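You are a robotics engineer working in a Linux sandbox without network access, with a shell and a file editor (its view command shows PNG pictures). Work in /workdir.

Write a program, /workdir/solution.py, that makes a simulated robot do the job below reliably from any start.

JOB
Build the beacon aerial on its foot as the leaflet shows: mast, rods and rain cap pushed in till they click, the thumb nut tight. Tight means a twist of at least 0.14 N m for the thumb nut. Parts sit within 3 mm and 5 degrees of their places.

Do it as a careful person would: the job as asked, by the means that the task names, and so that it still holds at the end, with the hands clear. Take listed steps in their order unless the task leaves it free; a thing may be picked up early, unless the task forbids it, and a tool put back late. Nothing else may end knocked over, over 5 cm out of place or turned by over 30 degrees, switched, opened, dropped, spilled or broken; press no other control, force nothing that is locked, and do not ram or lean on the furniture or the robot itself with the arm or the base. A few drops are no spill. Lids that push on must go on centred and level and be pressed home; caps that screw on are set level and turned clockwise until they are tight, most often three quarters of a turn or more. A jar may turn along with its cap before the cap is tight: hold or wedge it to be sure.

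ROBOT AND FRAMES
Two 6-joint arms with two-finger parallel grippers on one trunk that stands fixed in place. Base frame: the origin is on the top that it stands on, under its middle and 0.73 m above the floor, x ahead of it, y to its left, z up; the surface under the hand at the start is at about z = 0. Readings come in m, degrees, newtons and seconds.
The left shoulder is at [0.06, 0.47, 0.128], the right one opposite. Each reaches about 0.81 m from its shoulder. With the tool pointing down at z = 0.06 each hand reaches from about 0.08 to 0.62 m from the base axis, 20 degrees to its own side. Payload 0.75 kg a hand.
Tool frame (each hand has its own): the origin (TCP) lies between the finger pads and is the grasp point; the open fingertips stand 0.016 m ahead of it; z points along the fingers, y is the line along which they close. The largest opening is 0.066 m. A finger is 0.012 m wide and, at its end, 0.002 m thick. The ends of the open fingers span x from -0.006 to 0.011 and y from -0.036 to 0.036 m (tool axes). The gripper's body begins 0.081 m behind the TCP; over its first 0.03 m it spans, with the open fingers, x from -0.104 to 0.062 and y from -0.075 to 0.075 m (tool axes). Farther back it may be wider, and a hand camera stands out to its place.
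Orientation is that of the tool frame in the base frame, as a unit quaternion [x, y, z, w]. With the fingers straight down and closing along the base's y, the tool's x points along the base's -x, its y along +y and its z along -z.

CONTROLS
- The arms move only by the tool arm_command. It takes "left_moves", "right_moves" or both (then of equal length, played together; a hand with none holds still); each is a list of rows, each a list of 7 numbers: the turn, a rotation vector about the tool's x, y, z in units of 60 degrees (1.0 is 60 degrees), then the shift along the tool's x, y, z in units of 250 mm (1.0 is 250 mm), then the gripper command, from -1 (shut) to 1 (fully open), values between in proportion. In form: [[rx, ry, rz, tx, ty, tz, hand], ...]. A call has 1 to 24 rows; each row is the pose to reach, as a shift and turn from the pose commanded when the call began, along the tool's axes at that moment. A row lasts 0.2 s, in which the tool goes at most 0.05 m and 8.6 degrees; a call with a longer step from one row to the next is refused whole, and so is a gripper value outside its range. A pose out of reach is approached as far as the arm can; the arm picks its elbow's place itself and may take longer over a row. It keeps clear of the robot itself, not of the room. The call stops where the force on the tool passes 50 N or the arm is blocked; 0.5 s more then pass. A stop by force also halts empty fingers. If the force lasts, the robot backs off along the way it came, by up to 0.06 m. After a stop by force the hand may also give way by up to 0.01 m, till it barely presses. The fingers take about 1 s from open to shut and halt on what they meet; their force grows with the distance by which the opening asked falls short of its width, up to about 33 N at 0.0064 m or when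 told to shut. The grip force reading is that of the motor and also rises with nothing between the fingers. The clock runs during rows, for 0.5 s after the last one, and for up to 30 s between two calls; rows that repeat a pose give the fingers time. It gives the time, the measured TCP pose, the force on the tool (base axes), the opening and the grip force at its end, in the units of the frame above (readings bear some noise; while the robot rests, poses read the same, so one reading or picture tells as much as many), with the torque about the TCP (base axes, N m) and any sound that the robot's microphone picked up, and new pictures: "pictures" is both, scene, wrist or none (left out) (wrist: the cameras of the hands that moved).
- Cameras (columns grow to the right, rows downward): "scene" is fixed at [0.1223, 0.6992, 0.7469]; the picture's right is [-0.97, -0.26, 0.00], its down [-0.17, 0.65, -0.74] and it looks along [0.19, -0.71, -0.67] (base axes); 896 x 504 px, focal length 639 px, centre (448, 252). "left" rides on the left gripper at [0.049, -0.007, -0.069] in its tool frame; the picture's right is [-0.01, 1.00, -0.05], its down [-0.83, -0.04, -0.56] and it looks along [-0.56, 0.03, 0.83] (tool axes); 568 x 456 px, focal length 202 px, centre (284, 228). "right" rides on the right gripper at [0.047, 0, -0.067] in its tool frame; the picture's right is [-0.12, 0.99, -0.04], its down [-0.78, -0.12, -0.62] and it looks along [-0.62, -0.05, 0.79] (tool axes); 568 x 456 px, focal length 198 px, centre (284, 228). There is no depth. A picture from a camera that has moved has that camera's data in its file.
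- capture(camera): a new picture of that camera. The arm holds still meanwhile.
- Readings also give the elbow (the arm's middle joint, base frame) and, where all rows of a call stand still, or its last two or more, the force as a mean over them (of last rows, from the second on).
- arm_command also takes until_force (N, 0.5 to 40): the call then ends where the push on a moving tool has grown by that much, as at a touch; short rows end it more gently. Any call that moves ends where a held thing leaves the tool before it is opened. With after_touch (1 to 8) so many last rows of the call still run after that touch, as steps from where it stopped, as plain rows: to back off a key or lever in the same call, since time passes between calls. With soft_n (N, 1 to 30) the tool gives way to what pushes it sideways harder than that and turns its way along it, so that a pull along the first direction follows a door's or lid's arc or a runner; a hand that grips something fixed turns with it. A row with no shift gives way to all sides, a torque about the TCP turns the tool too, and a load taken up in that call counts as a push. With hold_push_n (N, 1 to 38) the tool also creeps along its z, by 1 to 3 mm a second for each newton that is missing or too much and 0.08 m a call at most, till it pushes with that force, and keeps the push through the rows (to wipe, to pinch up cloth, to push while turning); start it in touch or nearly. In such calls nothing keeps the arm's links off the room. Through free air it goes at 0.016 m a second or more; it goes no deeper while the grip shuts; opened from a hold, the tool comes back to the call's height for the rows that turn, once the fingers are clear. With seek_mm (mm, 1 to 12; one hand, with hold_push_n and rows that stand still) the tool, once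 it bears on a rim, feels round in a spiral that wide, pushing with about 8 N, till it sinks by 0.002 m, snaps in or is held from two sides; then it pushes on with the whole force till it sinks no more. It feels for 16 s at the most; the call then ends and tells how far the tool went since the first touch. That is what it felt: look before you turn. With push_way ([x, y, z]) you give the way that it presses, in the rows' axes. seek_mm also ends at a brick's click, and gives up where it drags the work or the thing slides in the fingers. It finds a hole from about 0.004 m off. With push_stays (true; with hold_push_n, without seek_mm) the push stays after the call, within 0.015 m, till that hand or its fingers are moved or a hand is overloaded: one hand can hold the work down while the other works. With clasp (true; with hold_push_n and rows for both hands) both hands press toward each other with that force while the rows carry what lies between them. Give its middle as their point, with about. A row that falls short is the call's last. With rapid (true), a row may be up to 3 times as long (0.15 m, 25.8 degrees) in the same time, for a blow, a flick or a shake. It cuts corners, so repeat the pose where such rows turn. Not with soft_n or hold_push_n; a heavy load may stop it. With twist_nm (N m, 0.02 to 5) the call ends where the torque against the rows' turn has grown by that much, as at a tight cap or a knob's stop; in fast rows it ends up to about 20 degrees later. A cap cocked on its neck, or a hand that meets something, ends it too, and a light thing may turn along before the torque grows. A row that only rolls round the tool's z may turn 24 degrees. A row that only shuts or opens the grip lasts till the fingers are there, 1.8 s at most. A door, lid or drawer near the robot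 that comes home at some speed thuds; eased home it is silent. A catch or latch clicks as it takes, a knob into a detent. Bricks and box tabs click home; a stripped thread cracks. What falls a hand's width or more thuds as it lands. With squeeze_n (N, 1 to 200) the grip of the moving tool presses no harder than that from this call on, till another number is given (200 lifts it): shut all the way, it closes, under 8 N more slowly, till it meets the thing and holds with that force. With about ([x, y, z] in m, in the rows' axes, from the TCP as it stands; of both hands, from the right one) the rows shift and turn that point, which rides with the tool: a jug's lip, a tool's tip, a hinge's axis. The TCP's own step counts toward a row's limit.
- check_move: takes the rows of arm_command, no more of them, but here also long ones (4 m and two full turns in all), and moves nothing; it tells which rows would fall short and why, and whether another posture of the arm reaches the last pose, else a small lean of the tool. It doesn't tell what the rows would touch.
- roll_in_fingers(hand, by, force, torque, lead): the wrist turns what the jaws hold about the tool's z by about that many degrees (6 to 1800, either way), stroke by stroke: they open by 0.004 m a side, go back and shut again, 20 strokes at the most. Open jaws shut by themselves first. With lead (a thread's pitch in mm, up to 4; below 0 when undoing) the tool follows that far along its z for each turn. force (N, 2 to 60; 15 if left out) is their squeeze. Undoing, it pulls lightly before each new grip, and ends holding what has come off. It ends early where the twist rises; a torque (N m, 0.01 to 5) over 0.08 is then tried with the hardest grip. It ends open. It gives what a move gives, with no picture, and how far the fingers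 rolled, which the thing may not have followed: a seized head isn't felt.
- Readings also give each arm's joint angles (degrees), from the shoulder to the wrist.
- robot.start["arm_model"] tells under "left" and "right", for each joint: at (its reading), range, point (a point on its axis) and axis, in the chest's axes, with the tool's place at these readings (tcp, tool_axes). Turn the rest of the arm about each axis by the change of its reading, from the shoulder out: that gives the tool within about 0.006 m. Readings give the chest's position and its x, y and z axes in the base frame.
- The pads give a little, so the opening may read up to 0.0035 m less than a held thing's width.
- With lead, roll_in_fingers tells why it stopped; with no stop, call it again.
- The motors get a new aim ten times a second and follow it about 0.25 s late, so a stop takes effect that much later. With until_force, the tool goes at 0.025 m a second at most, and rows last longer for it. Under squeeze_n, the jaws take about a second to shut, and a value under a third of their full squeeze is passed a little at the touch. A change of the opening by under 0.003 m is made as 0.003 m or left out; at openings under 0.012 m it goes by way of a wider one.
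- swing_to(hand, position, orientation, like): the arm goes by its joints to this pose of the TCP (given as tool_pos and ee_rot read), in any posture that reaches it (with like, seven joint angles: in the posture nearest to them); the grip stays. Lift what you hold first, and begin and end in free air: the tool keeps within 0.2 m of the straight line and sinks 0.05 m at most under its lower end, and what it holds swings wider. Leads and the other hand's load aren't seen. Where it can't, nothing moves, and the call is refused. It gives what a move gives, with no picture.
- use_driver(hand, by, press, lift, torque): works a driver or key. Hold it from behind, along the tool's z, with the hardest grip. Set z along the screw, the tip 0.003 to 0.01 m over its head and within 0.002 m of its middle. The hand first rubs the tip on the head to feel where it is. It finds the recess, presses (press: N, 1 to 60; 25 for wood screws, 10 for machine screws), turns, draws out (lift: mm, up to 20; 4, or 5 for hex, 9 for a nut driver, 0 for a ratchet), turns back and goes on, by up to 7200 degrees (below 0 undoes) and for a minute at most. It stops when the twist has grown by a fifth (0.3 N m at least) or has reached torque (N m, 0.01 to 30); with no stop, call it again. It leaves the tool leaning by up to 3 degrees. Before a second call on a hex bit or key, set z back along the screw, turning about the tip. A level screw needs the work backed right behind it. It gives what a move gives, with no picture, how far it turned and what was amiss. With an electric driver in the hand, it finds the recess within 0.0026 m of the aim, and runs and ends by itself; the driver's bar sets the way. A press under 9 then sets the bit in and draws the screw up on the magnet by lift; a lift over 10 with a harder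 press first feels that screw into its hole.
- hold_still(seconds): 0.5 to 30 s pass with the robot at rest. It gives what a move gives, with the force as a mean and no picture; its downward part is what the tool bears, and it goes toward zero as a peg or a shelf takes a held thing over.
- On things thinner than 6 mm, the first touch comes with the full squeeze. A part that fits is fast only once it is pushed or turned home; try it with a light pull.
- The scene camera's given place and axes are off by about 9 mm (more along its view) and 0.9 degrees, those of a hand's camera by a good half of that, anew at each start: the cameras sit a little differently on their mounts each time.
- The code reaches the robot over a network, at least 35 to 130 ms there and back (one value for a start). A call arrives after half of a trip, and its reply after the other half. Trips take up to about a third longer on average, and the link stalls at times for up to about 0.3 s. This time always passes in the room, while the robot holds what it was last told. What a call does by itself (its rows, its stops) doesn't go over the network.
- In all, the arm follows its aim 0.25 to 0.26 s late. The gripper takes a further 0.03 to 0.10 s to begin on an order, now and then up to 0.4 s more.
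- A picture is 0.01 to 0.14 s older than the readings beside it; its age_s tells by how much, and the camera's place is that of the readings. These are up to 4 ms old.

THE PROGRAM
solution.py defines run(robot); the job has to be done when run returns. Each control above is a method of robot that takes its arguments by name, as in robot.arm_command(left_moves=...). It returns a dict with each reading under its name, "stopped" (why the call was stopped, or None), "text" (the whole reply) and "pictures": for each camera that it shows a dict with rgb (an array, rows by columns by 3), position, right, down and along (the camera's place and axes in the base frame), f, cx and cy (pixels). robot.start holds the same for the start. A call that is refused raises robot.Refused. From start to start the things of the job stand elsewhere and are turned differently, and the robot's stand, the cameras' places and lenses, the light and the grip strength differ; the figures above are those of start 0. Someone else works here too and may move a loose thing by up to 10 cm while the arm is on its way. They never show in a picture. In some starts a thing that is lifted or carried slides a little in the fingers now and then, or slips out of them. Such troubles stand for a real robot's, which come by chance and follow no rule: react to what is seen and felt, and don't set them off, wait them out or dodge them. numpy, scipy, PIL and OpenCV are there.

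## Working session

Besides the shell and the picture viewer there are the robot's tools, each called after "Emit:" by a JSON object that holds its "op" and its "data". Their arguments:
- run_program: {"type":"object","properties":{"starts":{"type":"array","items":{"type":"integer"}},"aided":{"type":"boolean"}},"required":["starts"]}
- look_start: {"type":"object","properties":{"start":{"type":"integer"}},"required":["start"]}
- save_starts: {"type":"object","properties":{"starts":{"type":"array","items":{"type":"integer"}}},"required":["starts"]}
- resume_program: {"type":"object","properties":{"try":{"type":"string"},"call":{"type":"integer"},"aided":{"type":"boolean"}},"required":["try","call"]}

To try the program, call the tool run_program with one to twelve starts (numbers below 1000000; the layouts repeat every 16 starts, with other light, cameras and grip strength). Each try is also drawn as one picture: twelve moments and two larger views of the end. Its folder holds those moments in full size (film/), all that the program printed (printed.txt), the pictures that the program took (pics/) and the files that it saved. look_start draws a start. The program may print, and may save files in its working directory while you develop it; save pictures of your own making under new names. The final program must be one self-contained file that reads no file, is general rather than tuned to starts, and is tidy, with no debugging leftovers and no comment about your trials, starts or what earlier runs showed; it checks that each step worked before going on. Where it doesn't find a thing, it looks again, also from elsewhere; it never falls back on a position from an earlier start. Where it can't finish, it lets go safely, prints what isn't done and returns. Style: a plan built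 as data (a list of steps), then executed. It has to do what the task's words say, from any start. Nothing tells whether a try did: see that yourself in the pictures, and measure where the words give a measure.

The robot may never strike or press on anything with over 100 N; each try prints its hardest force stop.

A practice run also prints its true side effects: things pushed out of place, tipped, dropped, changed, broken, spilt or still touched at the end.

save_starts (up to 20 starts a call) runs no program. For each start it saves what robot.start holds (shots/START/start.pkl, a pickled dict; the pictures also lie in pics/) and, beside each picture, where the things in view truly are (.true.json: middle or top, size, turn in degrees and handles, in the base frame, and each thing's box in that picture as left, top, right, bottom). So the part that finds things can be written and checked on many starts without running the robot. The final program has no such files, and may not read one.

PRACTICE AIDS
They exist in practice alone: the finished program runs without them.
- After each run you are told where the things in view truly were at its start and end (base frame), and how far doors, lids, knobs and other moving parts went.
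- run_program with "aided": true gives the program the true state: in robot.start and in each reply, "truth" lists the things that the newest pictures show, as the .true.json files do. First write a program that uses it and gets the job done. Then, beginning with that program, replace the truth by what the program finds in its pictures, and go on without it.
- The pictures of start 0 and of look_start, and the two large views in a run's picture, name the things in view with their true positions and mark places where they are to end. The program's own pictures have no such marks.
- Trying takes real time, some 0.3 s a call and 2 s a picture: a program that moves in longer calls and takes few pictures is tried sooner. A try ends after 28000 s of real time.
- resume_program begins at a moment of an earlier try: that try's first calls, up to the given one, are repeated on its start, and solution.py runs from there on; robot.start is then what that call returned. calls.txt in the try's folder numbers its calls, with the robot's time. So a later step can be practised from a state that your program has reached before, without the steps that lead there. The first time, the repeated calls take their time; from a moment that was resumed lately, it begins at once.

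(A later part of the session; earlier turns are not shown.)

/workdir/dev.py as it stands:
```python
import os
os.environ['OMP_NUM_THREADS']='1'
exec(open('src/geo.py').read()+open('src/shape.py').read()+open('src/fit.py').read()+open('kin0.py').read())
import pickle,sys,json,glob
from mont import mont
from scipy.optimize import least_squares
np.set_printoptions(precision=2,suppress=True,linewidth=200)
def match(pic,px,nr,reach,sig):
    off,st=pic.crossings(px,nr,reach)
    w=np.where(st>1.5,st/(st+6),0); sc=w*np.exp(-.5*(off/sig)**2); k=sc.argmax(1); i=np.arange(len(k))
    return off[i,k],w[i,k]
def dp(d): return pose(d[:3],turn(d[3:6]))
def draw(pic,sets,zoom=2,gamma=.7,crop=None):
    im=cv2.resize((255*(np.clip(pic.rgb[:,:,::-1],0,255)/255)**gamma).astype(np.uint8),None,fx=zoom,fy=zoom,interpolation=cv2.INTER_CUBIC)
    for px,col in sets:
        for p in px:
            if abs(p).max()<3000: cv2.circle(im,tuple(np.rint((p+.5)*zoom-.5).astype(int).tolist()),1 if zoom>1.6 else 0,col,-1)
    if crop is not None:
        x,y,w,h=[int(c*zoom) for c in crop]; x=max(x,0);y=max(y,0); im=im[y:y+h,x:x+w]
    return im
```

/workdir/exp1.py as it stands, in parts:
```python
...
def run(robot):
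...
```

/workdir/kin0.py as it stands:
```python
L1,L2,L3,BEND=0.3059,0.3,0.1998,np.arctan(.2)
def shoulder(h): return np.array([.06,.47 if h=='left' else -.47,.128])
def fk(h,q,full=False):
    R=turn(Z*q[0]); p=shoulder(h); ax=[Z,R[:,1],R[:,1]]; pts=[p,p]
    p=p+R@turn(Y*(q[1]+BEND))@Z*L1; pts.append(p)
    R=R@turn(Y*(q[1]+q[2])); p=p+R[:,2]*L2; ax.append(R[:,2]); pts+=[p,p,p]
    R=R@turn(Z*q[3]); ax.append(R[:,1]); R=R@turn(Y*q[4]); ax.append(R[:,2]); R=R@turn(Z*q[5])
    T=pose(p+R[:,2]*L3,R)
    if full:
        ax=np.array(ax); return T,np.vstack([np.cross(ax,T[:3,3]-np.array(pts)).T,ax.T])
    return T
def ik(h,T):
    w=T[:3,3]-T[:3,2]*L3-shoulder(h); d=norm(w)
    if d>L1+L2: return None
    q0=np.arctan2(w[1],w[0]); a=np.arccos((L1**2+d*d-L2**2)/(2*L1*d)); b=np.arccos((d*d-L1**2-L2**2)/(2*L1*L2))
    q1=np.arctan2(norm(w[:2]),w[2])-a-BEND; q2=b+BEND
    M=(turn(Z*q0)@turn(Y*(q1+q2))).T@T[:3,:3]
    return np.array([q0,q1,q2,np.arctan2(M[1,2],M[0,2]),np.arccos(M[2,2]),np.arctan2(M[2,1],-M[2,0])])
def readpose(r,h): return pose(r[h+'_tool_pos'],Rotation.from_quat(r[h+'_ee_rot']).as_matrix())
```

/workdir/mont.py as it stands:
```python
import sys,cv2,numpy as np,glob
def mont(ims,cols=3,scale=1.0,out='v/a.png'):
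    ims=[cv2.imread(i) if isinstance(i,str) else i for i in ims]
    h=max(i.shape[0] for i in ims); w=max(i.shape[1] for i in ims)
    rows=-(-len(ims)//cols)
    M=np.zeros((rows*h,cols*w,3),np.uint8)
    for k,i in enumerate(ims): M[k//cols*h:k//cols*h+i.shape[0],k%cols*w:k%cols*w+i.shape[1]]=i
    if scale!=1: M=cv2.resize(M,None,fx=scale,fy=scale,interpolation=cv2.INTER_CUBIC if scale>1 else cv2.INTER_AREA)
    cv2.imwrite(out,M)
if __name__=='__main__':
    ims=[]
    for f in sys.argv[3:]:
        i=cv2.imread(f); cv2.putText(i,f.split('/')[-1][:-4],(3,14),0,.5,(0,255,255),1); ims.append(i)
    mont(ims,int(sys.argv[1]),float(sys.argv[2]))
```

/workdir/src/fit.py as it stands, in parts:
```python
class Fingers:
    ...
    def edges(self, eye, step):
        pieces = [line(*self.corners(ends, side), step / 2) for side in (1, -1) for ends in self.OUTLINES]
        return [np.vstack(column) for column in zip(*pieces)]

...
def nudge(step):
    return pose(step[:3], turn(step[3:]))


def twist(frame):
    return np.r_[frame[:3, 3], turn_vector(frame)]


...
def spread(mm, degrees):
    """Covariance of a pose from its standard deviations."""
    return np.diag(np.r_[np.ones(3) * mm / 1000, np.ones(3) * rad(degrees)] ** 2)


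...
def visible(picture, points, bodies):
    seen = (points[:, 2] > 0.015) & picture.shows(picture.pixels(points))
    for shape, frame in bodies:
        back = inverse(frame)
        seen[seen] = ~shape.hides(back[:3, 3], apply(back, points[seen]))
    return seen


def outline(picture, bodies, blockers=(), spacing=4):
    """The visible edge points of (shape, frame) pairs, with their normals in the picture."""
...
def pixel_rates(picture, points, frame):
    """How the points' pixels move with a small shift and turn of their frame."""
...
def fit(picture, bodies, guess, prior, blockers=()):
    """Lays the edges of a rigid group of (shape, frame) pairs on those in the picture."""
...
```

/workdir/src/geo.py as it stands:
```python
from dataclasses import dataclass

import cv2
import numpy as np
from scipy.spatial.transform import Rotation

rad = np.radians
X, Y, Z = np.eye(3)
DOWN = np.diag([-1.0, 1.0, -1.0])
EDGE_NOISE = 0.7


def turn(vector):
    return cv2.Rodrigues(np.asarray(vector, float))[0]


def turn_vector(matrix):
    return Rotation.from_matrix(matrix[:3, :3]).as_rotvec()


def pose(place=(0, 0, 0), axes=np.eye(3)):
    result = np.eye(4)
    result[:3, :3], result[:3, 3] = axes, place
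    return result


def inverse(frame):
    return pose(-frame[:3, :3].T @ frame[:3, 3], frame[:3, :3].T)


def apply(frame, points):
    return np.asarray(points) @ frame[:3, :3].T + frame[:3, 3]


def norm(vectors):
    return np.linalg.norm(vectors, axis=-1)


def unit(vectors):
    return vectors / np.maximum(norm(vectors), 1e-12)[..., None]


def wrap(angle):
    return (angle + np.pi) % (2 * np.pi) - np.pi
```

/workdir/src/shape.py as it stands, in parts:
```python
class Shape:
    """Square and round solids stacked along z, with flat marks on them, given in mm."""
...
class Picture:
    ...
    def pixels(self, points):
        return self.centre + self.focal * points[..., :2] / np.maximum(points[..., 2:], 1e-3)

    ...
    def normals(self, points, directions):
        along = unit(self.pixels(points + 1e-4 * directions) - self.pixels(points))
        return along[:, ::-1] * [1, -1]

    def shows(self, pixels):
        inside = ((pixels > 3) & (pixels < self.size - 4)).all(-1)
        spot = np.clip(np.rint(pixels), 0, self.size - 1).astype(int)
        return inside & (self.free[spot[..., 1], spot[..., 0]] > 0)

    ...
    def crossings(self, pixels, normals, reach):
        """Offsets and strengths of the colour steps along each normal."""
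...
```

View /workdir/v/a.png

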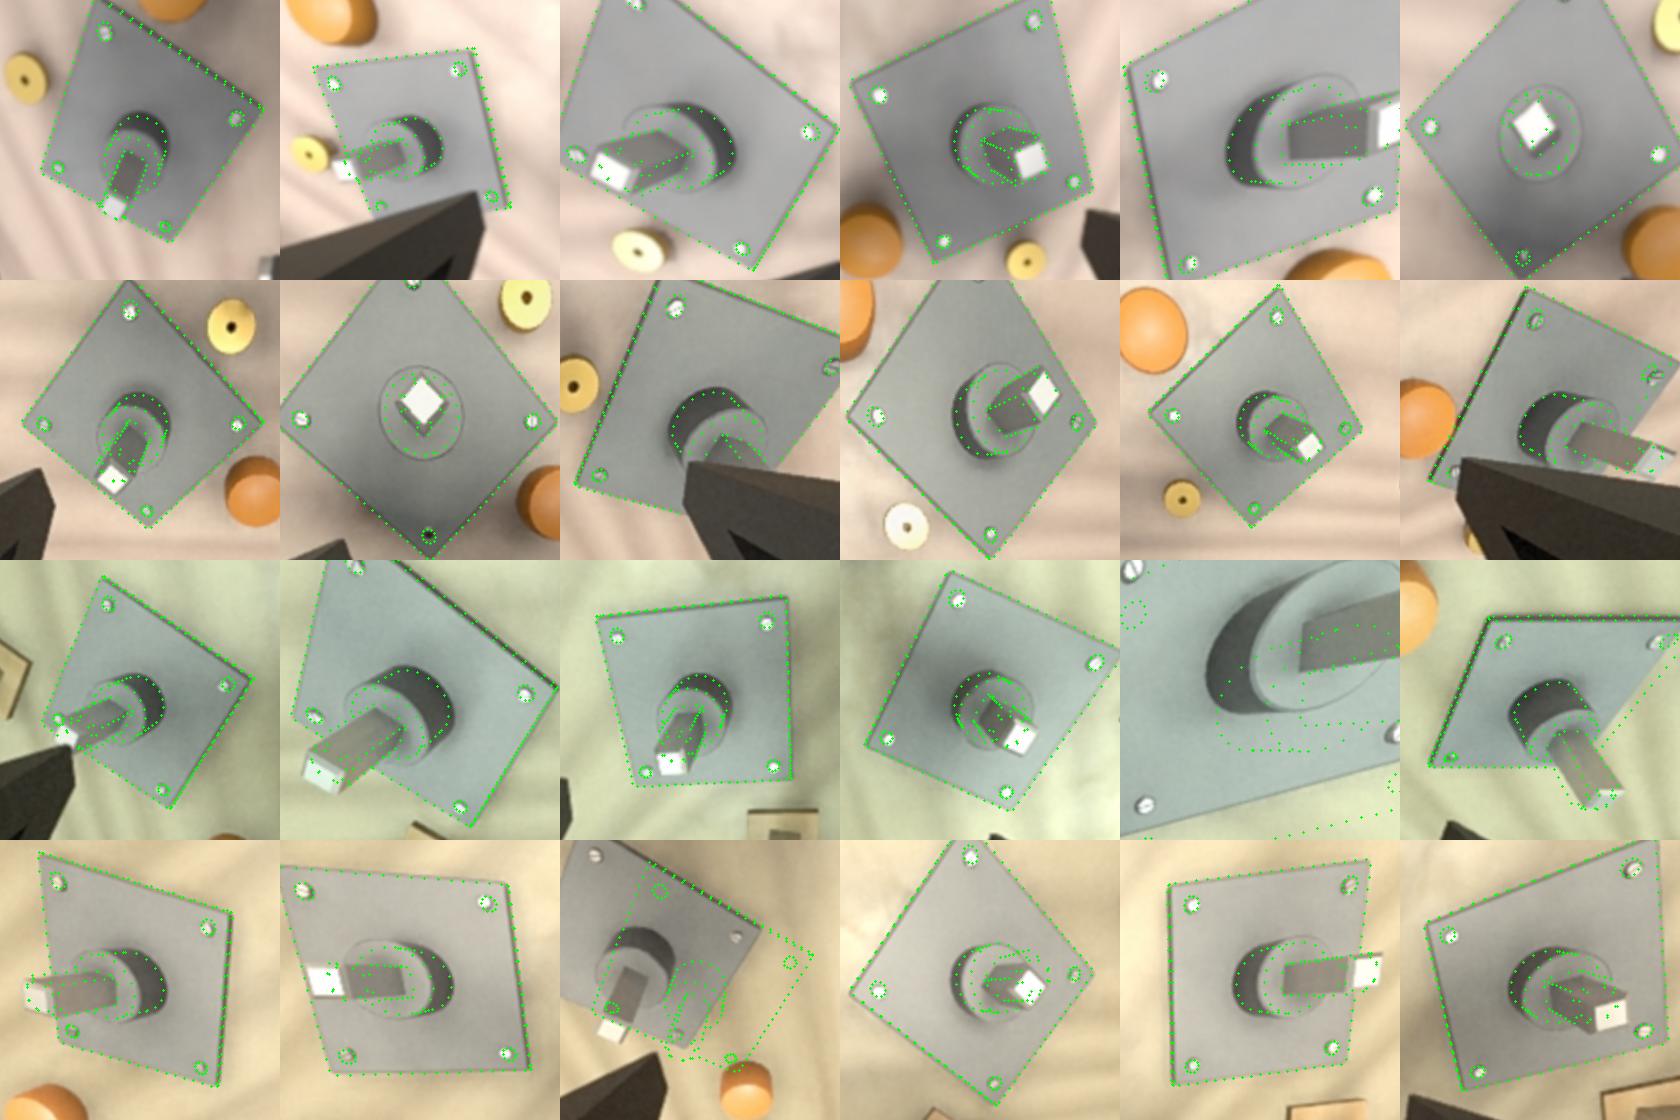

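```bash
cd /workdir; cat >> dev.py <<'E'
def refine_dims(make,P,sig,items,widths=(3,2.5,2,1.5,1,.8,.6,.6),psig=None):
    """items: dicts with p (picture), frame (cam<-obj), blockers; make(P)->[(shape,frame)]"""
    P=np.array(P,float);P0=P.copy()
    for width in widths:
        H=np.diag(1/np.array(sig,float)**2); g=H@(P0-P); back=[]; sh=[]
        for it in items:
            p,fr=it['p'],it['frame']
            def pts(P):
                o=[]
                for (s,at),(_,at0) in zip(make(P),B0):
                    a,d=s.edges(inverse(fr@at)[:3,3],max(norm((fr@at0)[:3,3]),.07)*2.03/p.focal); o.append((apply(fr@at,a),d@(fr@at)[:3,:3].T))
                return [np.vstack(c) for c in zip(*o)]
            B0=make(P); a,d=pts(P); v=visible(p,a,[(s,fr@at) for s,at in B0]+list(it.get('blockers',())))&(norm(np.cross(unit(a),d))>.15)
            if v.sum()<10: continue
            px=p.pixels(a[v]); nr=p.normals(a[v],d[v]); Jp=np.einsum('ni,nij->nj',nr,pixel_rates(p,a[v],fr))
            Jd=np.zeros((v.sum(),len(P)))
            for k in range(len(P)):
                b=pts(P+np.eye(len(P))[k]*1e-5)[0]
                if len(b)==len(a): Jd[:,k]=((p.pixels(b[v])-px)*nr).sum(1)/1e-5
            off,st=p.crossings(px,nr,7); w=np.where(st>1.5,st/(st+6),0)/(1+(off/width)**2)**2; k=w.argmax(1); i=np.arange(len(k)); o,w=off[i,k],w[i,k]/.5
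            A=np.linalg.inv((Jp.T*w)@Jp+np.linalg.inv(psig if psig is not None else spread(5,3))); B=(Jp.T*w)@Jd; e=(Jp.T*w)@o
            H+=(Jd.T*w)@Jd-B.T@A@B; g+=(Jd.T*w)@o-B.T@A@e; back.append((it,A,B,e)); sh.append(((abs(o)<.8)&(st[i,k]>2.5)).mean())
        d=np.linalg.solve(H,g); P+=d
        for it,A,B,e in back: it['frame']=it['frame']@nudge(A@(e-B@d))
    print(P,'share %.2f'%np.mean(sh),'\n  sd',np.sqrt(np.diag(np.linalg.inv(H))))
    return P
def show(p,bodies,zoom=None,size=280,blockers=(),gamma=.7):
    px=p.pixels(outline(p,bodies,blockers)[0])
    if len(px)==0: return np.zeros((size,size,3),np.uint8)
    lo,hi=px.min(0),px.max(0); n=max((hi-lo).max()+16,40)
    return draw(p,[(px,(0,255,0))],size/n,gamma,crop=(*((lo+hi)/2-n/2),n,n))[:size,:size]
E
cat > an7.py <<'E'
exec(open('dev.py').read())
V=pickle.load(open('views.pkl','rb'))
def make(P):
    return [(Shape([('square',P[0],0,P[1]),('round',P[2],P[1],P[3]),('square',P[4],P[3],P[5]),],[('round',P[7],(a*P[6],b*P[6],P[8]),Z) for a in(1,-1) for b in(1,-1)]+[('square',P[9],(0,0,P[10]),Z)]),np.eye(4))]
for run in['003_start0','003_start2']:
    I=[v for v in V if v['run']==run and v['f'].share>.5 and v['l']['tag']=='view']
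    for v in I: v['frame']=v['f'].frame
    P=refine_dims(make,[55,5,19,36,7.5,80,44,3.5,6,6,82.],[.001]+[3]*10,I,(3,3,2.5,2,2,1.5,1.5,1,1,.8,.6,.6))
    for v in V:
        if v['run']==run: v['f']=fit(v['p'],make(P),v.get('frame',v['f'].frame),spread(2,2))
mont([show(v['p'],[(make(P)[0][0],v['frame'])],size=450) for v in I[::7]],3)
pickle.dump(V,open('views.pkl','wb'))
E
time python3 an7.py
```

```text
[55.    5.7  19.68 37.26  6.95 85.05 43.02  2.82  8.92  5.3  87.56] share 0.88 
  sd [0.   0.13 0.02 0.17 0.02 0.2  0.03 0.02 0.14 0.03 0.2 ]
[55.    6.17 19.84 37.78  6.97 85.41 43.13  2.78  9.03  6.89 85.36] share 0.89 
  sd [0.   0.1  0.02 0.13 0.02 0.16 0.03 0.03 0.12 0.04 0.16]
real	0m20.276s
user	0m19.254s
sys	0m0.878s
```

View /workdir/v/a.png

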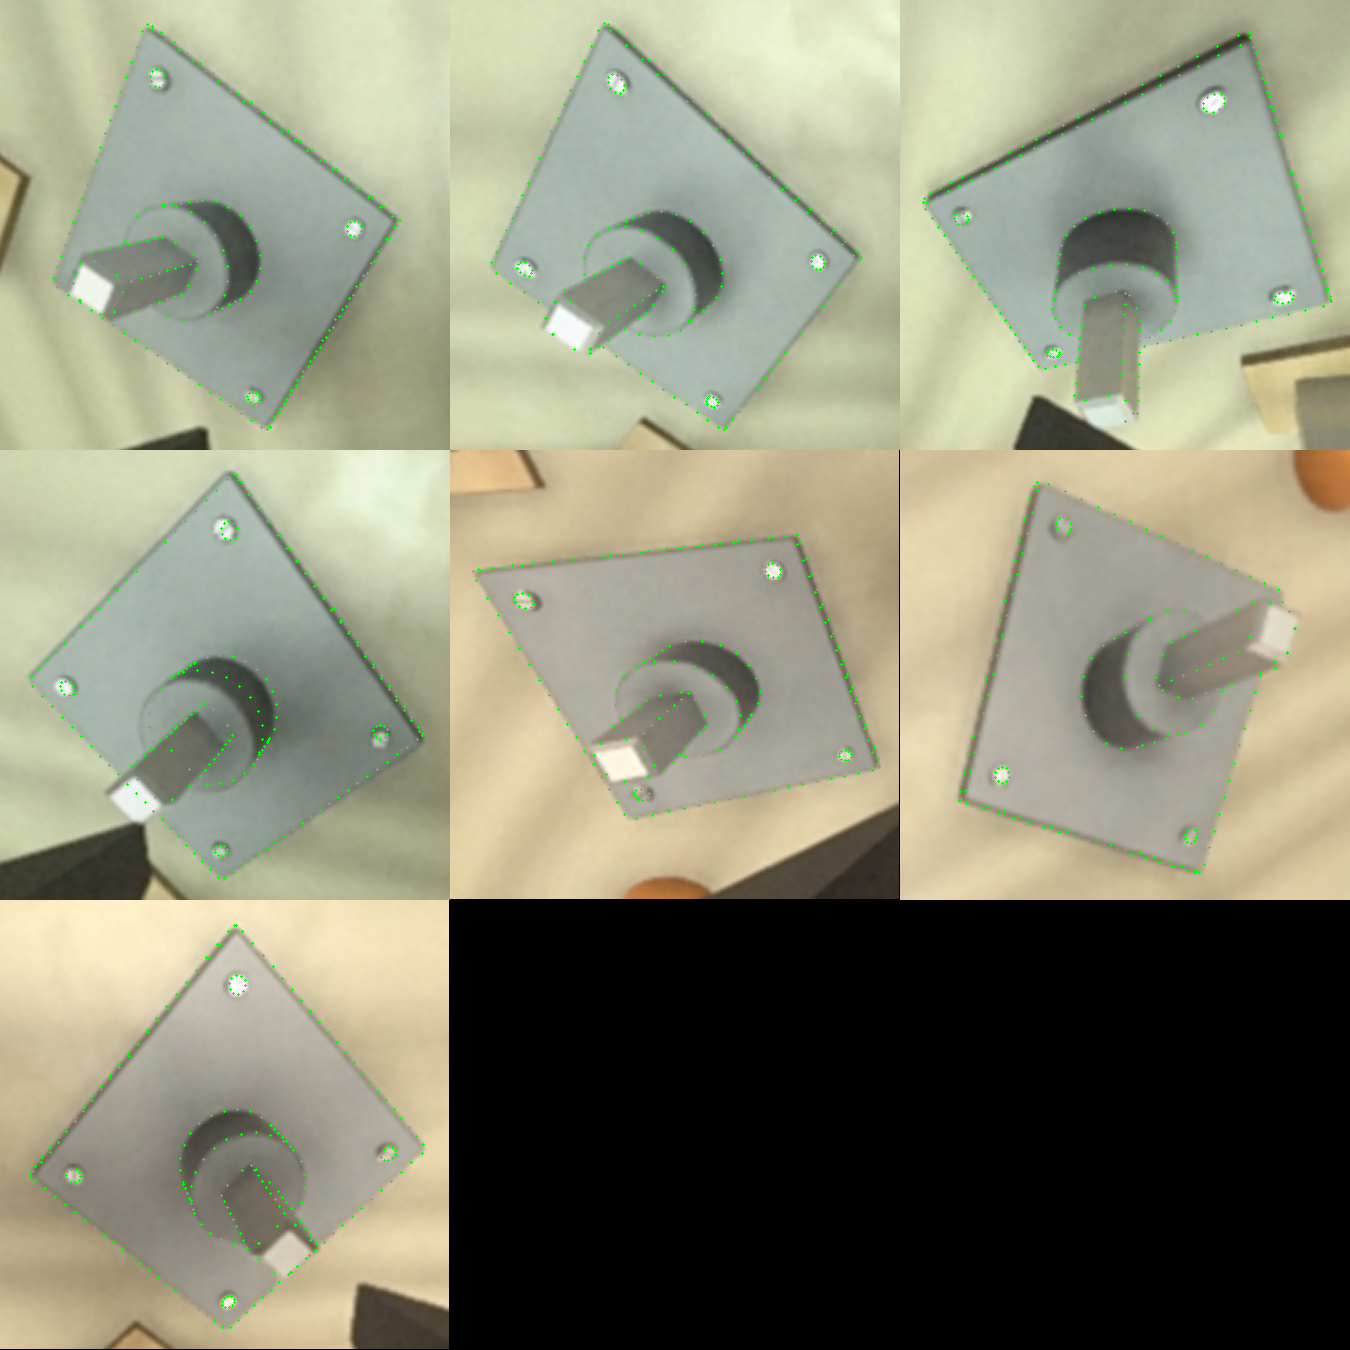

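```bash
cd /workdir; cat > an8.py <<'E'
exec(open('dev.py').read())
V=pickle.load(open('views.pkl','rb'))
FOOT=Shape([('square',55,0,6),('round',19.8,6,38),('square',7,38,86)],[('round',2.8,(a*43,b*43,9),Z) for a in(1,-1) for b in(1,-1)])
for v in V:
    v['f']=max([fit(v['p'],[(FOOT,np.eye(4))],v['f'].frame,spread(s,s)) for s in (1,3,8)],key=lambda f:f.share); v['q']=ik(v['h'],v['T'])
pickle.dump(V,open('views.pkl','wb'))
pickle.dump([{k:(x if k!='l' else dict(x,r={a:b for a,b in x['r'].items() if a!='pictures'})) for k,x in v.items() if k!='p'} for v in V],open('views_s.pkl','wb'))
E
python3 an8.py; cat > an9.py <<'E'
exec(open('dev.py').read())
V=pickle.load(open('views_s.pkl','rb'))
def true(v,x):
    f=v['f'].frame.copy(); f[:3,3]*=x[4]
    return pose(x[:3],turn(Z*x[3]))@inverse(f)@inverse(v['Mt'])
for run,x0 in[('003_start0',[.3,.042,0,.8,1]),('003_start2',[.277,-.015,-.008,.8,1])]:
    I=[v for v in V if v['run']==run and v['f'].share>.75 and v['l']['tag']=='view']
    def res(x):
        o=[]
        for v in I:
            dq=x[5:11] if v['h']=='left' else x[11:17]
            o.append(twist(inverse(fk(v['h'],v['q']+dq))@true(v,x))*[1e3,1e3,1e3,200,200,200])
        return np.r_[np.ravel(o),(x[2]-x0[2])*1e4,x[5:]*30]
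    r=least_squares(res,np.r_[x0,np.zeros(12)],loss='soft_l1'); x=r.x; print(run,x[:3]*1e3,np.degrees(x[3]),'%.4f'%x[4],np.degrees(x[5:]),r.fun[:-13].reshape(-1,6).std(0))
    for v in I[:: 1 if run[-1]=='0' else 3]:
        T=true(v,x); print(v['h'][0],np.degrees(v['q']).round(),np.degrees(ik(v['h'],T)-v['q']),(T-v['T'])[:3,3]*1e3,np.degrees(turn_vector(inverse(v['T'])@T)))
E
python3 an9.py
```

```text
003_start0 [293.68  38.09   0.03] 39.989915279325444 0.9825 [ 1.61 -0.35  0.99 -2.99 -0.46  1.3  -1.09 -0.64  1.    3.09 -1.4  -3.36] [1.37 1.17 0.94 1.41 1.49 0.53]
l [ -77.   32.   48.   23.  103. -142.] [ 1.03 -0.33  1.13 -2.18 -0.19  0.86] [ 1.17  3.69 -5.46] [-2.22  0.59  0.67]
l [ -72.    9.   87.    4.   70. -140.] [ 0.95 -0.68  1.81 -1.81 -1.05  0.33] [-0.11  4.76 -5.08] [-1.22  0.86 -1.14]
l [ -52.   36.   46.   -6.  107. -124.] [ 1.72  0.14  0.19 -3.02  0.23  1.44] [ 3.28  3.48 -0.72] [-2.01  2.48  0.59]
l [-55.   9.  87.  -3.  79. -90.] [ 1.75 -0.76  1.64 -3.04 -1.14  1.52] [ 0.37  3.78 -2.41] [ 0.44  2.8  -0.87]
l [ -65.   -7.  100.   -3.   81. -100.] [ 1.24 -0.94  1.72 -2.36 -1.05  0.92] [-2.31  3.3  -3.16] [-0.03  2.21 -0.75]
l [-56.  29.  60. -13.  90. -33.] [ 2.31  0.47 -0.21 -3.99  0.65  1.78] [5.9  3.19 0.61] [ 3.23  2.37 -0.47]
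l [-72.  24.  64.  16.  89. -54.] [ 0.71 -1.14  2.46 -1.81 -1.47  0.15] [-1.65  4.41 -5.03] [ 1.06  1.43 -0.22]
l [-40.  -3.  98. -13.  82. -58.] [ 2.   -0.05  0.71 -3.33 -0.42  1.76] [ 1.26  0.51 -0.63] [ 1.97  2.51 -0.81]
l [-53.  12.  79.   8.  93. -45.] [ 1.72 -0.2   0.79 -3.17 -0.69  1.37] [ 0.15  1.82 -3.82] [ 2.31  2.34 -0.12]
l [-53.  37.  38. -13. 100. -42.] [ 2.39 -0.21  1.18 -4.18 -0.32  1.76] [ 6.28  5.5  -0.58] [ 2.95  2.61 -0.06]
l [-59.  32.  47.  -5. 108.  -5.] [ 1.61 -2.59  4.95 -2.94 -3.17  1.79] [ 0.14  5.87 -2.11] [ 3.17 -0.79  0.79]
l [-53.  27.  59.   2. 100.  -4.] [ 1.53 -0.43  1.17 -3.11 -0.72  1.13] [ 0.47  2.41 -2.52] [3.21 0.2  0.12]
l [-70.  36.  48.   8. 102.   2.] [ 1.11 -0.88  2.   -2.41 -1.06  0.74] [ 0.44  3.62 -3.41] [2.46 0.11 0.27]
l [-54.  24.  61.  -1.  96.   5.] [ 1.56 -0.34  1.11 -3.15 -0.68  1.26] [ 0.68  2.13 -2.44] [ 3.19 -0.28 -0.  ]
l [-56.  29.  56.  -9.  92.  16.] [ 1.57 -0.3   0.84 -3.2  -0.23  1.23] [1.74 2.7  0.19] [ 3.   -0.87 -0.29]
l [-50.   6.  98. -23.  73.  47.] [ 1.85 -0.36  0.89 -3.4  -0.09  1.76] [1.89 1.75 2.43] [ 1.82 -2.58 -1.13]
l [-70.   9.  90.   7.  90.  92.] [ 1.46 -0.66  1.32 -2.79 -0.51  1.05] [-1.99  4.5  -2.98] [ 0.15 -3.01 -0.36]
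l [-51.   5.  96.  -3.  70. 111.] [ 2.28 -0.1   0.81 -3.98 -0.26  2.26] [ 1.3   3.68 -2.66] [-1.01 -3.23 -1.42]
l [-51.  16.  77.  -1.  91. 115.] [ 2.13 -0.23  0.92 -3.61 -0.3   1.92] [ 0.98  3.85 -2.44] [-1.4  -3.52 -0.18]
l [-39.  30.  59. -15. 119. 126.] [ 1.62 -0.18  0.62 -2.85 -0.06  1.46] [1.61 2.75 1.45] [-2.03 -2.6   1.38]
l [-73.  30.  57.  14. 102. 107.] [ 0.68  0.6  -0.25 -1.93  0.82  0.42] [-1.51  1.58 -4.74] [ 0.68 -2.27  0.26]
l [-37.  -8. 109. -16.  78. 107.] [ 2.11 -0.26  0.23 -3.17  0.66  1.6 ] [0.08 1.41 3.4 ] [-0.95 -2.96 -1.04]
l [-57.  16.  81.  -0.  84. -57.] [ 1.66 -0.33  0.88 -3.   -0.52  1.32] [ 0.81  2.76 -1.75] [ 1.7   2.48 -0.68]
l [-58.  21.  82.  -0.  77. -98.] [ 1.63 -0.59  1.08 -2.87 -0.55  1.28] [ 1.13  4.11 -0.58] [-0.25  2.8  -1.  ]
r [  62.   34.   48.   -4.   93. -118.] [-1.   -0.76  1.35  3.18 -1.49 -3.16] [-1.28  1.34 -0.38] [ 2.25 -2.27 -2.31]
r [ 60.  36.  42.  13. 110. -79.] [-0.99 -0.79  1.27  2.99 -1.36 -3.48] [-0.74  1.62  2.78] [ 0.67 -3.12 -3.39]
r [ 53.  14.  78.   8.  81. -84.] [-1.05 -0.5   0.94  3.2  -1.45 -3.51] [-0.85  2.72  1.  ] [ 0.97 -3.07 -1.85]
r [ 69.  34.  45.  -1. 105. -86.] [-0.97 -0.94  1.48  3.01 -1.55 -3.27] [-1.52  1.1   0.63] [ 0.87 -3.03 -3.05]
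r [  76.   47.   30.  -20.  109. -110.] [-0.53  2.27 -4.31  2.13  2.07 -3.45] [-1.68  3.64 -2.54] [ 0.55 -2.22 -3.03]
r [ 76.  23.  63. -16. 102. -89.] [-0.91 -0.84  1.36  2.94 -1.68 -2.87] [-2.33  0.47 -3.3 ] [ 0.94 -2.97 -2.69]
r [ 64.  28.  51.   5. 118. -68.] [-0.95 -0.38  0.63  2.95 -1.11 -3.3 ] [-1.15  2.45  0.16] [-0.1  -3.06 -3.74]
r [ 71.  32.  46.  -7.  98. -30.] [-0.98 -1.27  2.2   3.04 -2.15 -3.01] [-1.35  0.62 -0.92] [-1.9  -2.5  -2.51]
r [58. 30. 61. -6. 85. -3.] [-1.36 -0.43  0.63  3.6  -1.24 -3.54] [ 0.6   1.39 -0.19] [-3.38 -1.19 -1.87]
r [ 61.   9.  91. -10.  73.  62.] [-1.42 -0.84  1.38  3.43 -2.14 -3.61] [-0.93  0.36 -2.17] [-2.75  1.98 -1.24]
r [ 55.  28.  53.  -1. 106.  30.] [-1.35 -0.44  0.91  3.4  -1.4  -3.65] [ 0.76  1.73 -1.1 ] [-3.47  0.79 -3.19]
r [66.  9. 90. -5. 68. 47.] [-1.24 -0.69  0.95  3.32 -1.6  -3.57] [-0.69  0.83  0.35] [-2.83  1.05 -1.08]
r [51. 27. 57. 14. 84. 50.] [-1.4  -0.54  1.16  3.63 -1.39 -3.96] [1.84 0.74 2.49] [-3.07  1.7  -2.08]
r [74. 22. 69. -4. 77. 54.] [-0.94 -0.71  0.98  2.83 -1.42 -3.21] [-1.04  0.93  1.1 ] [-2.44  1.36 -1.65]
r [61. -0. 94.  8. 78. 89.] [-1.4  -0.95  1.56  3.42 -1.99 -3.98] [-1.22  1.27  0.4 ] [-1.79  3.   -1.73]
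r [52. 21. 69. 19. 92. 64.] [-1.32  0.01  0.36  3.36 -0.91 -3.93] [1.88 3.1  2.03] [-2.48  2.51 -2.66]
r [59. 25. 60. 12. 90. 52.] [-1.26 -0.7   1.31  3.33 -1.59 -3.81] [0.51 1.44 2.  ] [-3.05  1.62 -2.4 ]
r [ 62.  22.  64.  -6. 102.  73.] [-1.43 -0.95  1.48  3.35 -1.82 -3.58] [-0.25  0.28 -1.43] [-2.23  2.89 -2.83]
r [ 74.  21.  70. -12.  97. 101.] [-1.   -1.09  1.48  2.92 -1.75 -3.03] [-2.37 -0.22 -1.35] [-0.69  3.15 -2.42]
r [69. 21. 69. -6. 95. 93.] [-1.13 -0.91  1.17  3.04 -1.51 -3.29] [-1.65  0.53 -0.02] [-1.09  3.14 -2.41]
r [68.  8. 89.  2. 82. 93.] [-1.11 -0.82  1.02  3.03 -1.52 -3.43] [-2.11  1.56  1.2 ] [-1.3   2.99 -1.83]
r [ 64.  35.  43.  15. 113. 134.] [-1.07 -1.73  3.01  2.68 -2.41 -3.99] [-0.55 -0.39  1.97] [ 0.74  3.08 -3.65]
r [62. 35. 53. -0. 94. 62.] [-1.23 -0.76  1.14  3.29 -1.45 -3.49] [0.16 1.16 1.14] [-2.6   2.34 -2.46]
003_start2 [303.03 -25.37  -7.98] 41.88026969830754 0.9824 [ 1.03 -0.48  0.63 -2.42 -2.12  2.57 -0.02 -0.56  0.76 -0.08 -2.95  1.13] [0.65 1.4  1.14 1.78 0.85 0.41]
l [ -74.   18.   74.    2.   82. -146.] [ 0.72 -0.66  1.02 -1.74 -2.47  2.12] [ 1.05 -3.96  0.55] [-0.15  2.65  1.15]
l [ -57.   37.   46.   -9.  103. -104.] [ 0.71 -3.86  5.93 -1.62 -5.76  2.83] [ 0.32 -0.14  4.26] [3.39 2.49 2.06]
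l [-50.   2.  92. -12.  81. -68.] [ 1.5  -0.5   0.86 -2.84 -2.42  3.25] [ 4.53 -3.67  1.62] [3.26 1.41 1.21]
l [-60.  34.  46.  -1. 102.  -1.] [ 1.18 -0.39  0.63 -2.74 -2.24  2.62] [ 3.89 -4.48  0.61] [ 2.71 -2.06  1.96]
l [-43.  -4. 104. -28.  69.  61.] [ 1.41 -0.27  0.25 -2.92 -1.37  3.14] [ 5.95 -2.78  5.66] [-0.68 -3.15  0.85]
l [-58.  29.  50.  -8. 105.  44.] [ 1.08 -0.02  0.   -2.68 -1.66  2.46] [ 3.14 -5.18  1.3 ] [ 0.56 -3.18  2.05]
l [-58.  24.  66.  -1.  95. 109.] [ 1.02 -0.5   0.62 -2.42 -1.91  2.54] [ 2.09 -3.59  0.83] [-2.58 -1.68  1.68]
l [-48.  -4. 105. -15.  76.  97.] [ 1.2  -0.48  0.7  -2.69 -2.01  2.92] [ 2.84 -4.33  2.1 ] [-2.48 -2.16  1.01]
r [  61.   19.   73.   -4.   83. -118.] [ 0.07 -0.34  0.49  0.03 -2.49  1.35] [2.53 6.08 1.  ] [2.1  1.04 1.28]
r [ 51.   2.  93.   8.  77. -87.] [-0.02 -0.27  0.31  0.11 -2.44  1.13] [4.44 5.28 1.4 ] [ 2.4  -0.23  1.18]
r [ 75.  -9. 107.  -6.  71. -37.] [-0.08 -0.83  1.1   0.19 -3.41  0.96] [0.98 5.94 1.02] [ 1.73 -2.61  1.08]
r [68. 24. 62.  3. 89. 68.] [ 0.05 -0.69  1.08 -0.28 -3.28  1.27] [3.23 6.37 1.12] [-2.59 -1.29  1.23]
r [ 36.  -4. 100.  21.  81.  60.] [-0.27 -0.38  0.42 -0.01 -2.55  0.83] [7.   2.35 0.59] [-2.25 -1.33  1.09]
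r [57. 12. 80. 12. 84. 49.] [-0.19 -0.25  0.34  0.08 -2.71  0.92] [5.51 5.91 1.05] [-2.06 -1.68  1.13]
r [ 64.  19.  69.  15. 104. 131.] [ 0.02 -0.62  0.85 -0.5  -2.84  1.03] [ 3.59  5.12 -1.49] [-2.29  1.36  1.17]
```

```bash
cd /workdir; cat > an10.py <<'E'
exec(open('dev.py').read())
V=pickle.load(open('views_s.pkl','rb'))
def true(v,x):
    f=v['f'].frame.copy(); f[:3,3]*=x[4]
    return pose(x[:3],turn(Z*x[3]))@inverse(f)@inverse(v['Mt'])
def feats(v,use):
    T,J=fk(v['h'],v['q'],1); F=[]
    if 'a' in use: F.append(J*rad(2))
    if 'b' in use: F.append(J[:,3:]*np.r_[0,0,0,1,1,1][:,None]*rad(2))
    if 'c' in use: F.append(np.r_[np.zeros((3,3)),T[:3,:3]]*rad(.35))
    if 'd' in use: F.append((J*J[2])[:,1:5]*rad(2))
    if 'e' in use: F.append(np.eye(6)[:,:3]*.004)
    if 'f' in use: F.append(np.r_[T[:3,:3],np.zeros((3,3))]*.001)
    if 'g' in use: F.append(J*np.sign(ik(v['h'],v['l']['cmd'])-v['q']-rad(np.array([0,-1.1,-.2,0,0,0])))*rad(.2))
    if 'h' in use: F.append((J*np.tanh(J[2]/.01))[:,3:5]*rad(.5))
    return np.hstack(F)
for use in['a','ac','bce','abc','abce','acd','ace','abcde','abcdef','abcdeg','abcdeh']:
  for run,x0 in[('003_start0',[.3,.042,0,.7,1]),('003_start2',[.3,-.025,-.008,.73,1])]:
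    I=[v for v in V if v['run']==run and v['f'].share>.8 and v['l']['tag']=='view']
    F=[feats(v,use) for v in I]; n=F[0].shape[1]
    def res(x):
        o=[]
        for v,f in zip(I,F):
            T=true(v,x); e=np.r_[(T-v['T'])[:3,3],turn_vector(T@inverse(v['T']))]
            o.append((e-f@(x[5:5+n] if v['h']=='left' else x[5+n:]))*[2e3,2e3,2e3,400,400,400])
        return np.r_[np.ravel(o),(x[2]-x0[2])*1e4,x[5:]]
    r=least_squares(res,np.r_[x0,np.zeros(2*n)],x_scale='jac',max_nfev=6); x=r.x; e=r.fun[:6*len(I)].reshape(-1,6)
    print(use,run[-1],x[:2]*1e3,'%.2f %.4f'%(np.degrees(x[3]),x[4]),e.std(0)/[2,2,2,7,7,7])
    if use in('abce','abcdeg'): print('    ',x[5:5+n],'\n    ',x[5+n:])
    if use=='abce' and run[-1]=='0':
        S=[v for v in V if v['run']==run and v['l']['tag']=='step']
        for v in S[::2]: print('   cmd',(v['l']['cmd']-S[0]['l']['cmd'])[:3,3]*1e3,'read',(v['T']-S[0]['T'])[:3,3]*1e3,'true-read',(true(v,x)-v['T'])[:3,3]*1e3,np.degrees(turn_vector(true(v,x)@inverse(v['T']))),np.degrees(v['q']),v['l']['r']['left_joint angles'])
E
python3 an10.py
```

```text
a 0 [294.65  37.63] 39.98 0.9814 [1.49 1.09 0.93 0.36 0.46 0.17]
a 2 [302.47 -25.95] 41.92 0.9824 [1.09 1.23 1.12 0.37 0.42 0.14]
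ac 0 [294.6   37.68] 39.99 0.9812 [1.48 1.08 0.92 0.3  0.43 0.16]
ac 2 [302.34 -25.94] 41.87 0.9823 [1.09 1.23 1.11 0.38 0.32 0.12]
bce 0 [293.57  35.72] 39.76 0.9798 [1.58 1.16 1.96 0.37 0.41 0.13]
bce 2 [299.61 -26.22] 41.78 0.9781 [1.74 1.43 1.85 0.39 0.32 0.1 ]
abc 0 [292.48  36.89] 40.05 0.9782 [1.33 1.04 0.88 0.3  0.43 0.14]
abc 2 [301.91 -25.77] 41.97 0.9816 [1.11 1.21 1.08 0.38 0.32 0.12]
abce 0 [291.97  36.85] 39.96 0.9800 [1.16 1.03 0.87 0.31 0.42 0.09]
     [ 0.62  0.07  0.16 -1.72 -0.21  0.23  0.24  0.04  0.23  0.63 -0.44  0.04  0.1   0.87 -0.01] 
     [-0.28 -0.2   0.    1.21 -0.44 -0.68  0.31  0.05 -0.68 -0.65  0.16 -0.12 -0.1  -0.87 -0.95]
   cmd [0. 0. 0.] read [0. 0. 0.] true-read [-0.41  2.59 -1.06] [-1.58  2.31  1.02] [-57.94  21.49  81.87  -0.22  77.37 -97.82] [58.0, 21.6, 0.0, 81.8, 0.2, 77.3, 97.8]
   cmd [ 0.49  2.3  -3.38] read [-0.44  1.86 -3.33] true-read [-0.67  2.88 -1.  ] [-1.62  2.29  1.04] [-58.02  21.7   82.2    0.15  77.43 -98.03] [58.1, 21.7, 0.0, 82.2, -0.2, 77.3, 98.0]
   cmd [ 0.96  4.63 -6.73] read [-1.55  5.09 -9.08] true-read [-0.79  2.75 -1.26] [-1.65  2.11  1.07] [-58.04  22.16  82.64   0.41  77.74 -97.66] [58.1, 22.2, 0.0, 82.6, -0.5, 77.6, 97.6]
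   cmd [  1.41   6.98 -10.05] read [ -2.29   7.   -12.97] true-read [-0.64  2.62 -1.09] [-1.58  2.24  1.12] [-58.    22.4   83.04   0.43  77.73 -97.56] [58.0, 22.5, 0.0, 82.9, -0.5, 77.6, 97.6]
   cmd [  1.41   6.98 -10.05] read [ -1.44   8.67 -14.41] true-read [-0.65  2.88 -1.28] [-1.62  2.18  1.16] [-57.91  22.61  83.01   0.71  78.02 -97.42] [57.9, 22.7, 0.0, 82.9, -0.7, 77.9, 97.4]
   cmd [ 0.96  4.63 -6.73] read [ -1.47   7.48 -13.8 ] true-read [-0.63  2.77 -1.09] [-1.55  2.21  1.11] [-57.86  22.63  82.86   0.4   77.95 -97.83] [57.9, 22.7, 0.0, 82.8, -0.4, 77.8, 97.9]
   cmd [ 0.49  2.3  -3.38] read [ -0.93   5.74 -13.16] true-read [-0.49  2.94 -1.24] [-1.6   2.15  1.06] [-57.91  22.63  82.7    0.38  77.66 -97.9 ] [57.9, 22.7, 0.0, 82.7, -0.4, 77.5, 97.9]
   cmd [0. 0. 0.] read [ -1.24   3.71 -12.29] true-read [-0.57  2.62 -1.1 ] [-1.53  2.23  1.08] [-58.03  22.61  82.55   0.25  77.43 -97.91] [58.1, 22.7, 0.0, 82.5, -0.3, 77.3, 97.9]
   cmd [-0.51 -2.28  3.41] read [ -2.05   2.28 -11.97] true-read [-0.64  2.73 -1.1 ] [-1.59  2.35  1.14] [-58.08  22.63  82.46  -0.04  77.33 -97.93] [58.1, 22.7, 0.0, 82.4, 0.0, 77.2, 97.9]
   cmd [-1.05 -4.54  6.85] read [-2.63 -0.16 -9.67] true-read [-0.55  2.83 -1.05] [-1.59  2.32  1.12] [-58.19  22.41  82.33  -0.32  77.02 -98.47] [58.2, 22.5, 0.0, 82.3, 0.3, 76.9, 98.5]
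   cmd [-1.6  -6.77 10.32] read [-3.51 -2.25 -6.15] true-read [-0.44  2.69 -0.95] [-1.57  2.27  1.09] [-58.31  22.08  82.15  -0.58  76.92 -98.69] [58.3, 22.2, 0.0, 82.1, 0.5, 76.8, 98.7]
   cmd [-2.18 -8.98 13.82] read [-3.67 -4.97 -3.29] true-read [-0.29  2.51 -1.02] [-1.52  2.36  1.  ] [-58.43  21.92  81.84  -0.76  76.72 -98.92] [58.5, 22.0, 0.0, 81.8, 0.7, 76.6, 98.9]
   cmd [-2.18 -8.98 13.82] read [-3.1  -6.27 -1.78] true-read [-0.54  2.83 -1.11] [-1.53  2.36  1.  ] [-58.45  21.94  81.5   -0.78  76.78 -98.89] [58.5, 22.0, 0.0, 81.6, 0.7, 76.6, 98.9]
   cmd [-1.6  -6.77 10.32] read [-3.46 -6.25 -1.32] true-read [-0.41  2.76 -1.11] [-1.51  2.25  1.02] [-58.47  21.84  81.57  -0.81  76.74 -98.56] [58.5, 21.9, 0.0, 81.6, 0.7, 76.6, 98.6]
   cmd [-1.05 -4.54  6.85] read [-3.48 -5.39 -1.54] true-read [-0.37  2.86 -1.07] [-1.56  2.33  0.98] [-58.48  21.87  81.57  -0.67  76.97 -98.46] [58.5, 21.9, 0.0, 81.6, 0.6, 76.8, 98.4]
   cmd [-0.51 -2.28  3.41] read [-2.32 -3.83 -1.72] true-read [-0.32  2.86 -1.27] [-1.58  2.37  1.05] [-58.4   21.85  81.63  -0.33  77.09 -98.42] [58.4, 21.9, 0.0, 81.6, 0.3, 76.9, 98.4]
   cmd [0. 0. 0.] read [-2.51 -0.04 -3.46] true-read [-0.65  2.74 -1.01] [-1.55  2.39  1.05] [-58.29  21.84  82.    -0.04  77.55 -98.33] [58.3, 21.9, 0.0, 81.9, 0.0, 77.4, 98.3]
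   cmd [ 0.49  2.3  -3.38] read [-1.24  0.67 -4.46] true-read [-0.43  2.93 -0.97] [-1.58  2.3   1.05] [-58.2   21.97  82.     0.18  77.52 -98.27] [58.2, 22.0, 0.0, 82.0, -0.2, 77.4, 98.2]
abce 2 [301.67 -25.67] 41.99 0.9832 [0.99 1.21 1.06 0.38 0.32 0.08]
     [ 0.43 -0.41  0.27 -1.4  -1.3   0.55  0.27  0.35  0.55  0.74 -0.13  0.1  -0.03  0.71 -0.69] 
     [ 0.24 -0.16  0.02 -0.22 -1.25  0.38  0.19  0.02  0.38 -0.63 -0.45  0.07  0.03 -0.71 -0.4 ]
acd 0 [294.02  37.37] 39.98 0.9819 [1.52 1.05 0.84 0.29 0.42 0.17]
acd 2 [301.55 -26.73] 41.84 0.9825 [1.07 1.17 1.08 0.38 0.33 0.12]
ace 0 [291.76  36.68] 39.84 0.9804 [1.18 1.02 0.93 0.31 0.42 0.09]
ace 2 [301.22 -25.28] 41.94 0.9825 [1.01 1.21 1.12 0.38 0.32 0.08]
abcde 0 [294.14  35.19] 39.81 0.9849 [1.16 1.04 0.75 0.28 0.37 0.08]
abcde 2 [302.2  -26.44] 41.92 0.9848 [0.94 1.18 1.04 0.37 0.31 0.08]
abcdef 0 [293.39  35.52] 39.93 0.9797 [0.98 0.92 0.76 0.28 0.36 0.07]
abcdef 2 [301.16 -28.01] 41.79 0.9782 [0.79 1.04 1.04 0.37 0.31 0.08]
abcdeg 0 [293.74  35.04] 39.80 0.9843 [1.11 1.   0.74 0.28 0.37 0.08]
     [ 0.53 -0.61 -0.66 -1.7  -1.19  0.23  0.23  1.11  0.23  0.71 -0.48  0.04 -0.88 -3.46  2.23  2.5   0.17  1.63 -0.33 -0.32 -0.02 -0.04 -0.01  0.01  0.09] 
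     [-0.42 -0.69 -0.27  1.4  -0.92 -0.71  0.12  0.6  -0.71 -0.64  0.34 -0.12 -0.5  -1.59  0.5   1.07 -0.17 -1.63 -1.2  -0.09  0.21  0.16 -0.47  0.38  0.05]
abcdeg 2 [302.17 -26.64] 41.90 0.9849 [0.92 1.17 0.97 0.38 0.31 0.08]
     [ 0.4  -0.56  0.2  -1.41 -1.67  0.56  0.3   0.7   0.56  0.72 -0.09  0.1  -0.16 -0.56  1.42  0.96  0.05  0.97 -0.68 -0.   -0.27  0.04 -0.02  0.18 -0.08] 
     [ 0.17 -0.85 -0.11 -0.15 -1.64  0.38  0.12  0.51  0.38 -0.69 -0.46  0.07 -0.94 -1.15 -0.23  0.35 -0.05 -0.97 -0.8   0.08  0.05  0.07  0.01  0.28  0.06]
abcdeh 0 [294.24  35.37] 39.82 0.9850 [1.16 1.06 0.75 0.28 0.37 0.07]
abcdeh 2 [302.22 -26.45] 41.92 0.9849 [0.93 1.18 1.04 0.37 0.31 0.08]
```

```bash
cd /workdir
cat > an11.py <<'E'
exec(open('dev.py').read())
S={}
for i in range(16):
    for c in ['scene','left','right']:
        for t in json.load(open(f'shots/{i}/pics/000_{c}.true.json'))['things']: S.setdefault(t['name'],{})[i]=t['size']
ref=np.array([S['reflector rod'][i][2]+S['aerial mast'][i][2]+S['dipole rod'][i][2] for i in range(16)]); s=ref/ref[0]*.982; print(s.round(3).tolist())
for n,d in S.items(): print(n,np.mean([np.array(v)/s[i] for i,v in d.items()],0)*1e3)
V=pickle.load(open('views.pkl','rb'))
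FT={'003_start0':pose((.294,.037,0),turn(Z*rad(40))),'003_start2':pose((.302,-.026,-.008),turn(Z*rad(41.9)))}
best={}
for v in V:
    if v['f'].share<.8 or v['l']['tag']!='view': continue
    for t in v['l']['r']['truth']:
        c=apply(v['f'].frame,apply(inverse(FT[v['run']]),t['centre'])/.982); px=v['p'].pixels(c)
        if c[2]>0 and v['p'].shows(px+np.array([[0,0],[25,25],[-25,25],[0,-35]])).all(): best.setdefault(t['name'],[]).append((c[2],px,v['p']))
ims=[]
for n,w in[('reflector hub',.05),('feed hub',.05),('thumb nut',.025),('rain cap',.045),('aerial mast',.13),('dipole rod',.11)]:
    for z,px,p in sorted(best[n],key=lambda b:b[0])[:6:2]:
        r=int(w/z*p.focal); im=cv2.getRectSubPix(p.rgb.astype(np.uint8),(2*r,2*r),tuple(px)); ims.append(cv2.resize(im[:,:,::-1],(300,300),interpolation=cv2.INTER_CUBIC))
mont(ims,6)
E
python3 an11.py
```

```text
[0.982, 0.992, 0.98, 0.932, 0.961, 0.982, 0.955, 0.932, 0.955, 0.943, 0.97, 0.949, 0.994, 0.951, 0.961, 0.932]
reflector hub [50.22 50.22 26.15]
feed hub [50.22 50.22 32.27]
aerial mast [ 22.19  22.19 145.72]
reflector rod [ 12.81  12.81 177.99]
dipole rod [ 12.81  12.81 157.95]
thumb nut [26.15 26.15 16.  ]
rain cap [42.22 42.22 31.29]
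mast block [50.22 50.22 22.19]
reflector rod rack [160.82 100.64  25.11]
dipole rod rack [160.75 100.7   25.08]
leaflet [434.2  199.52 273.96]
```

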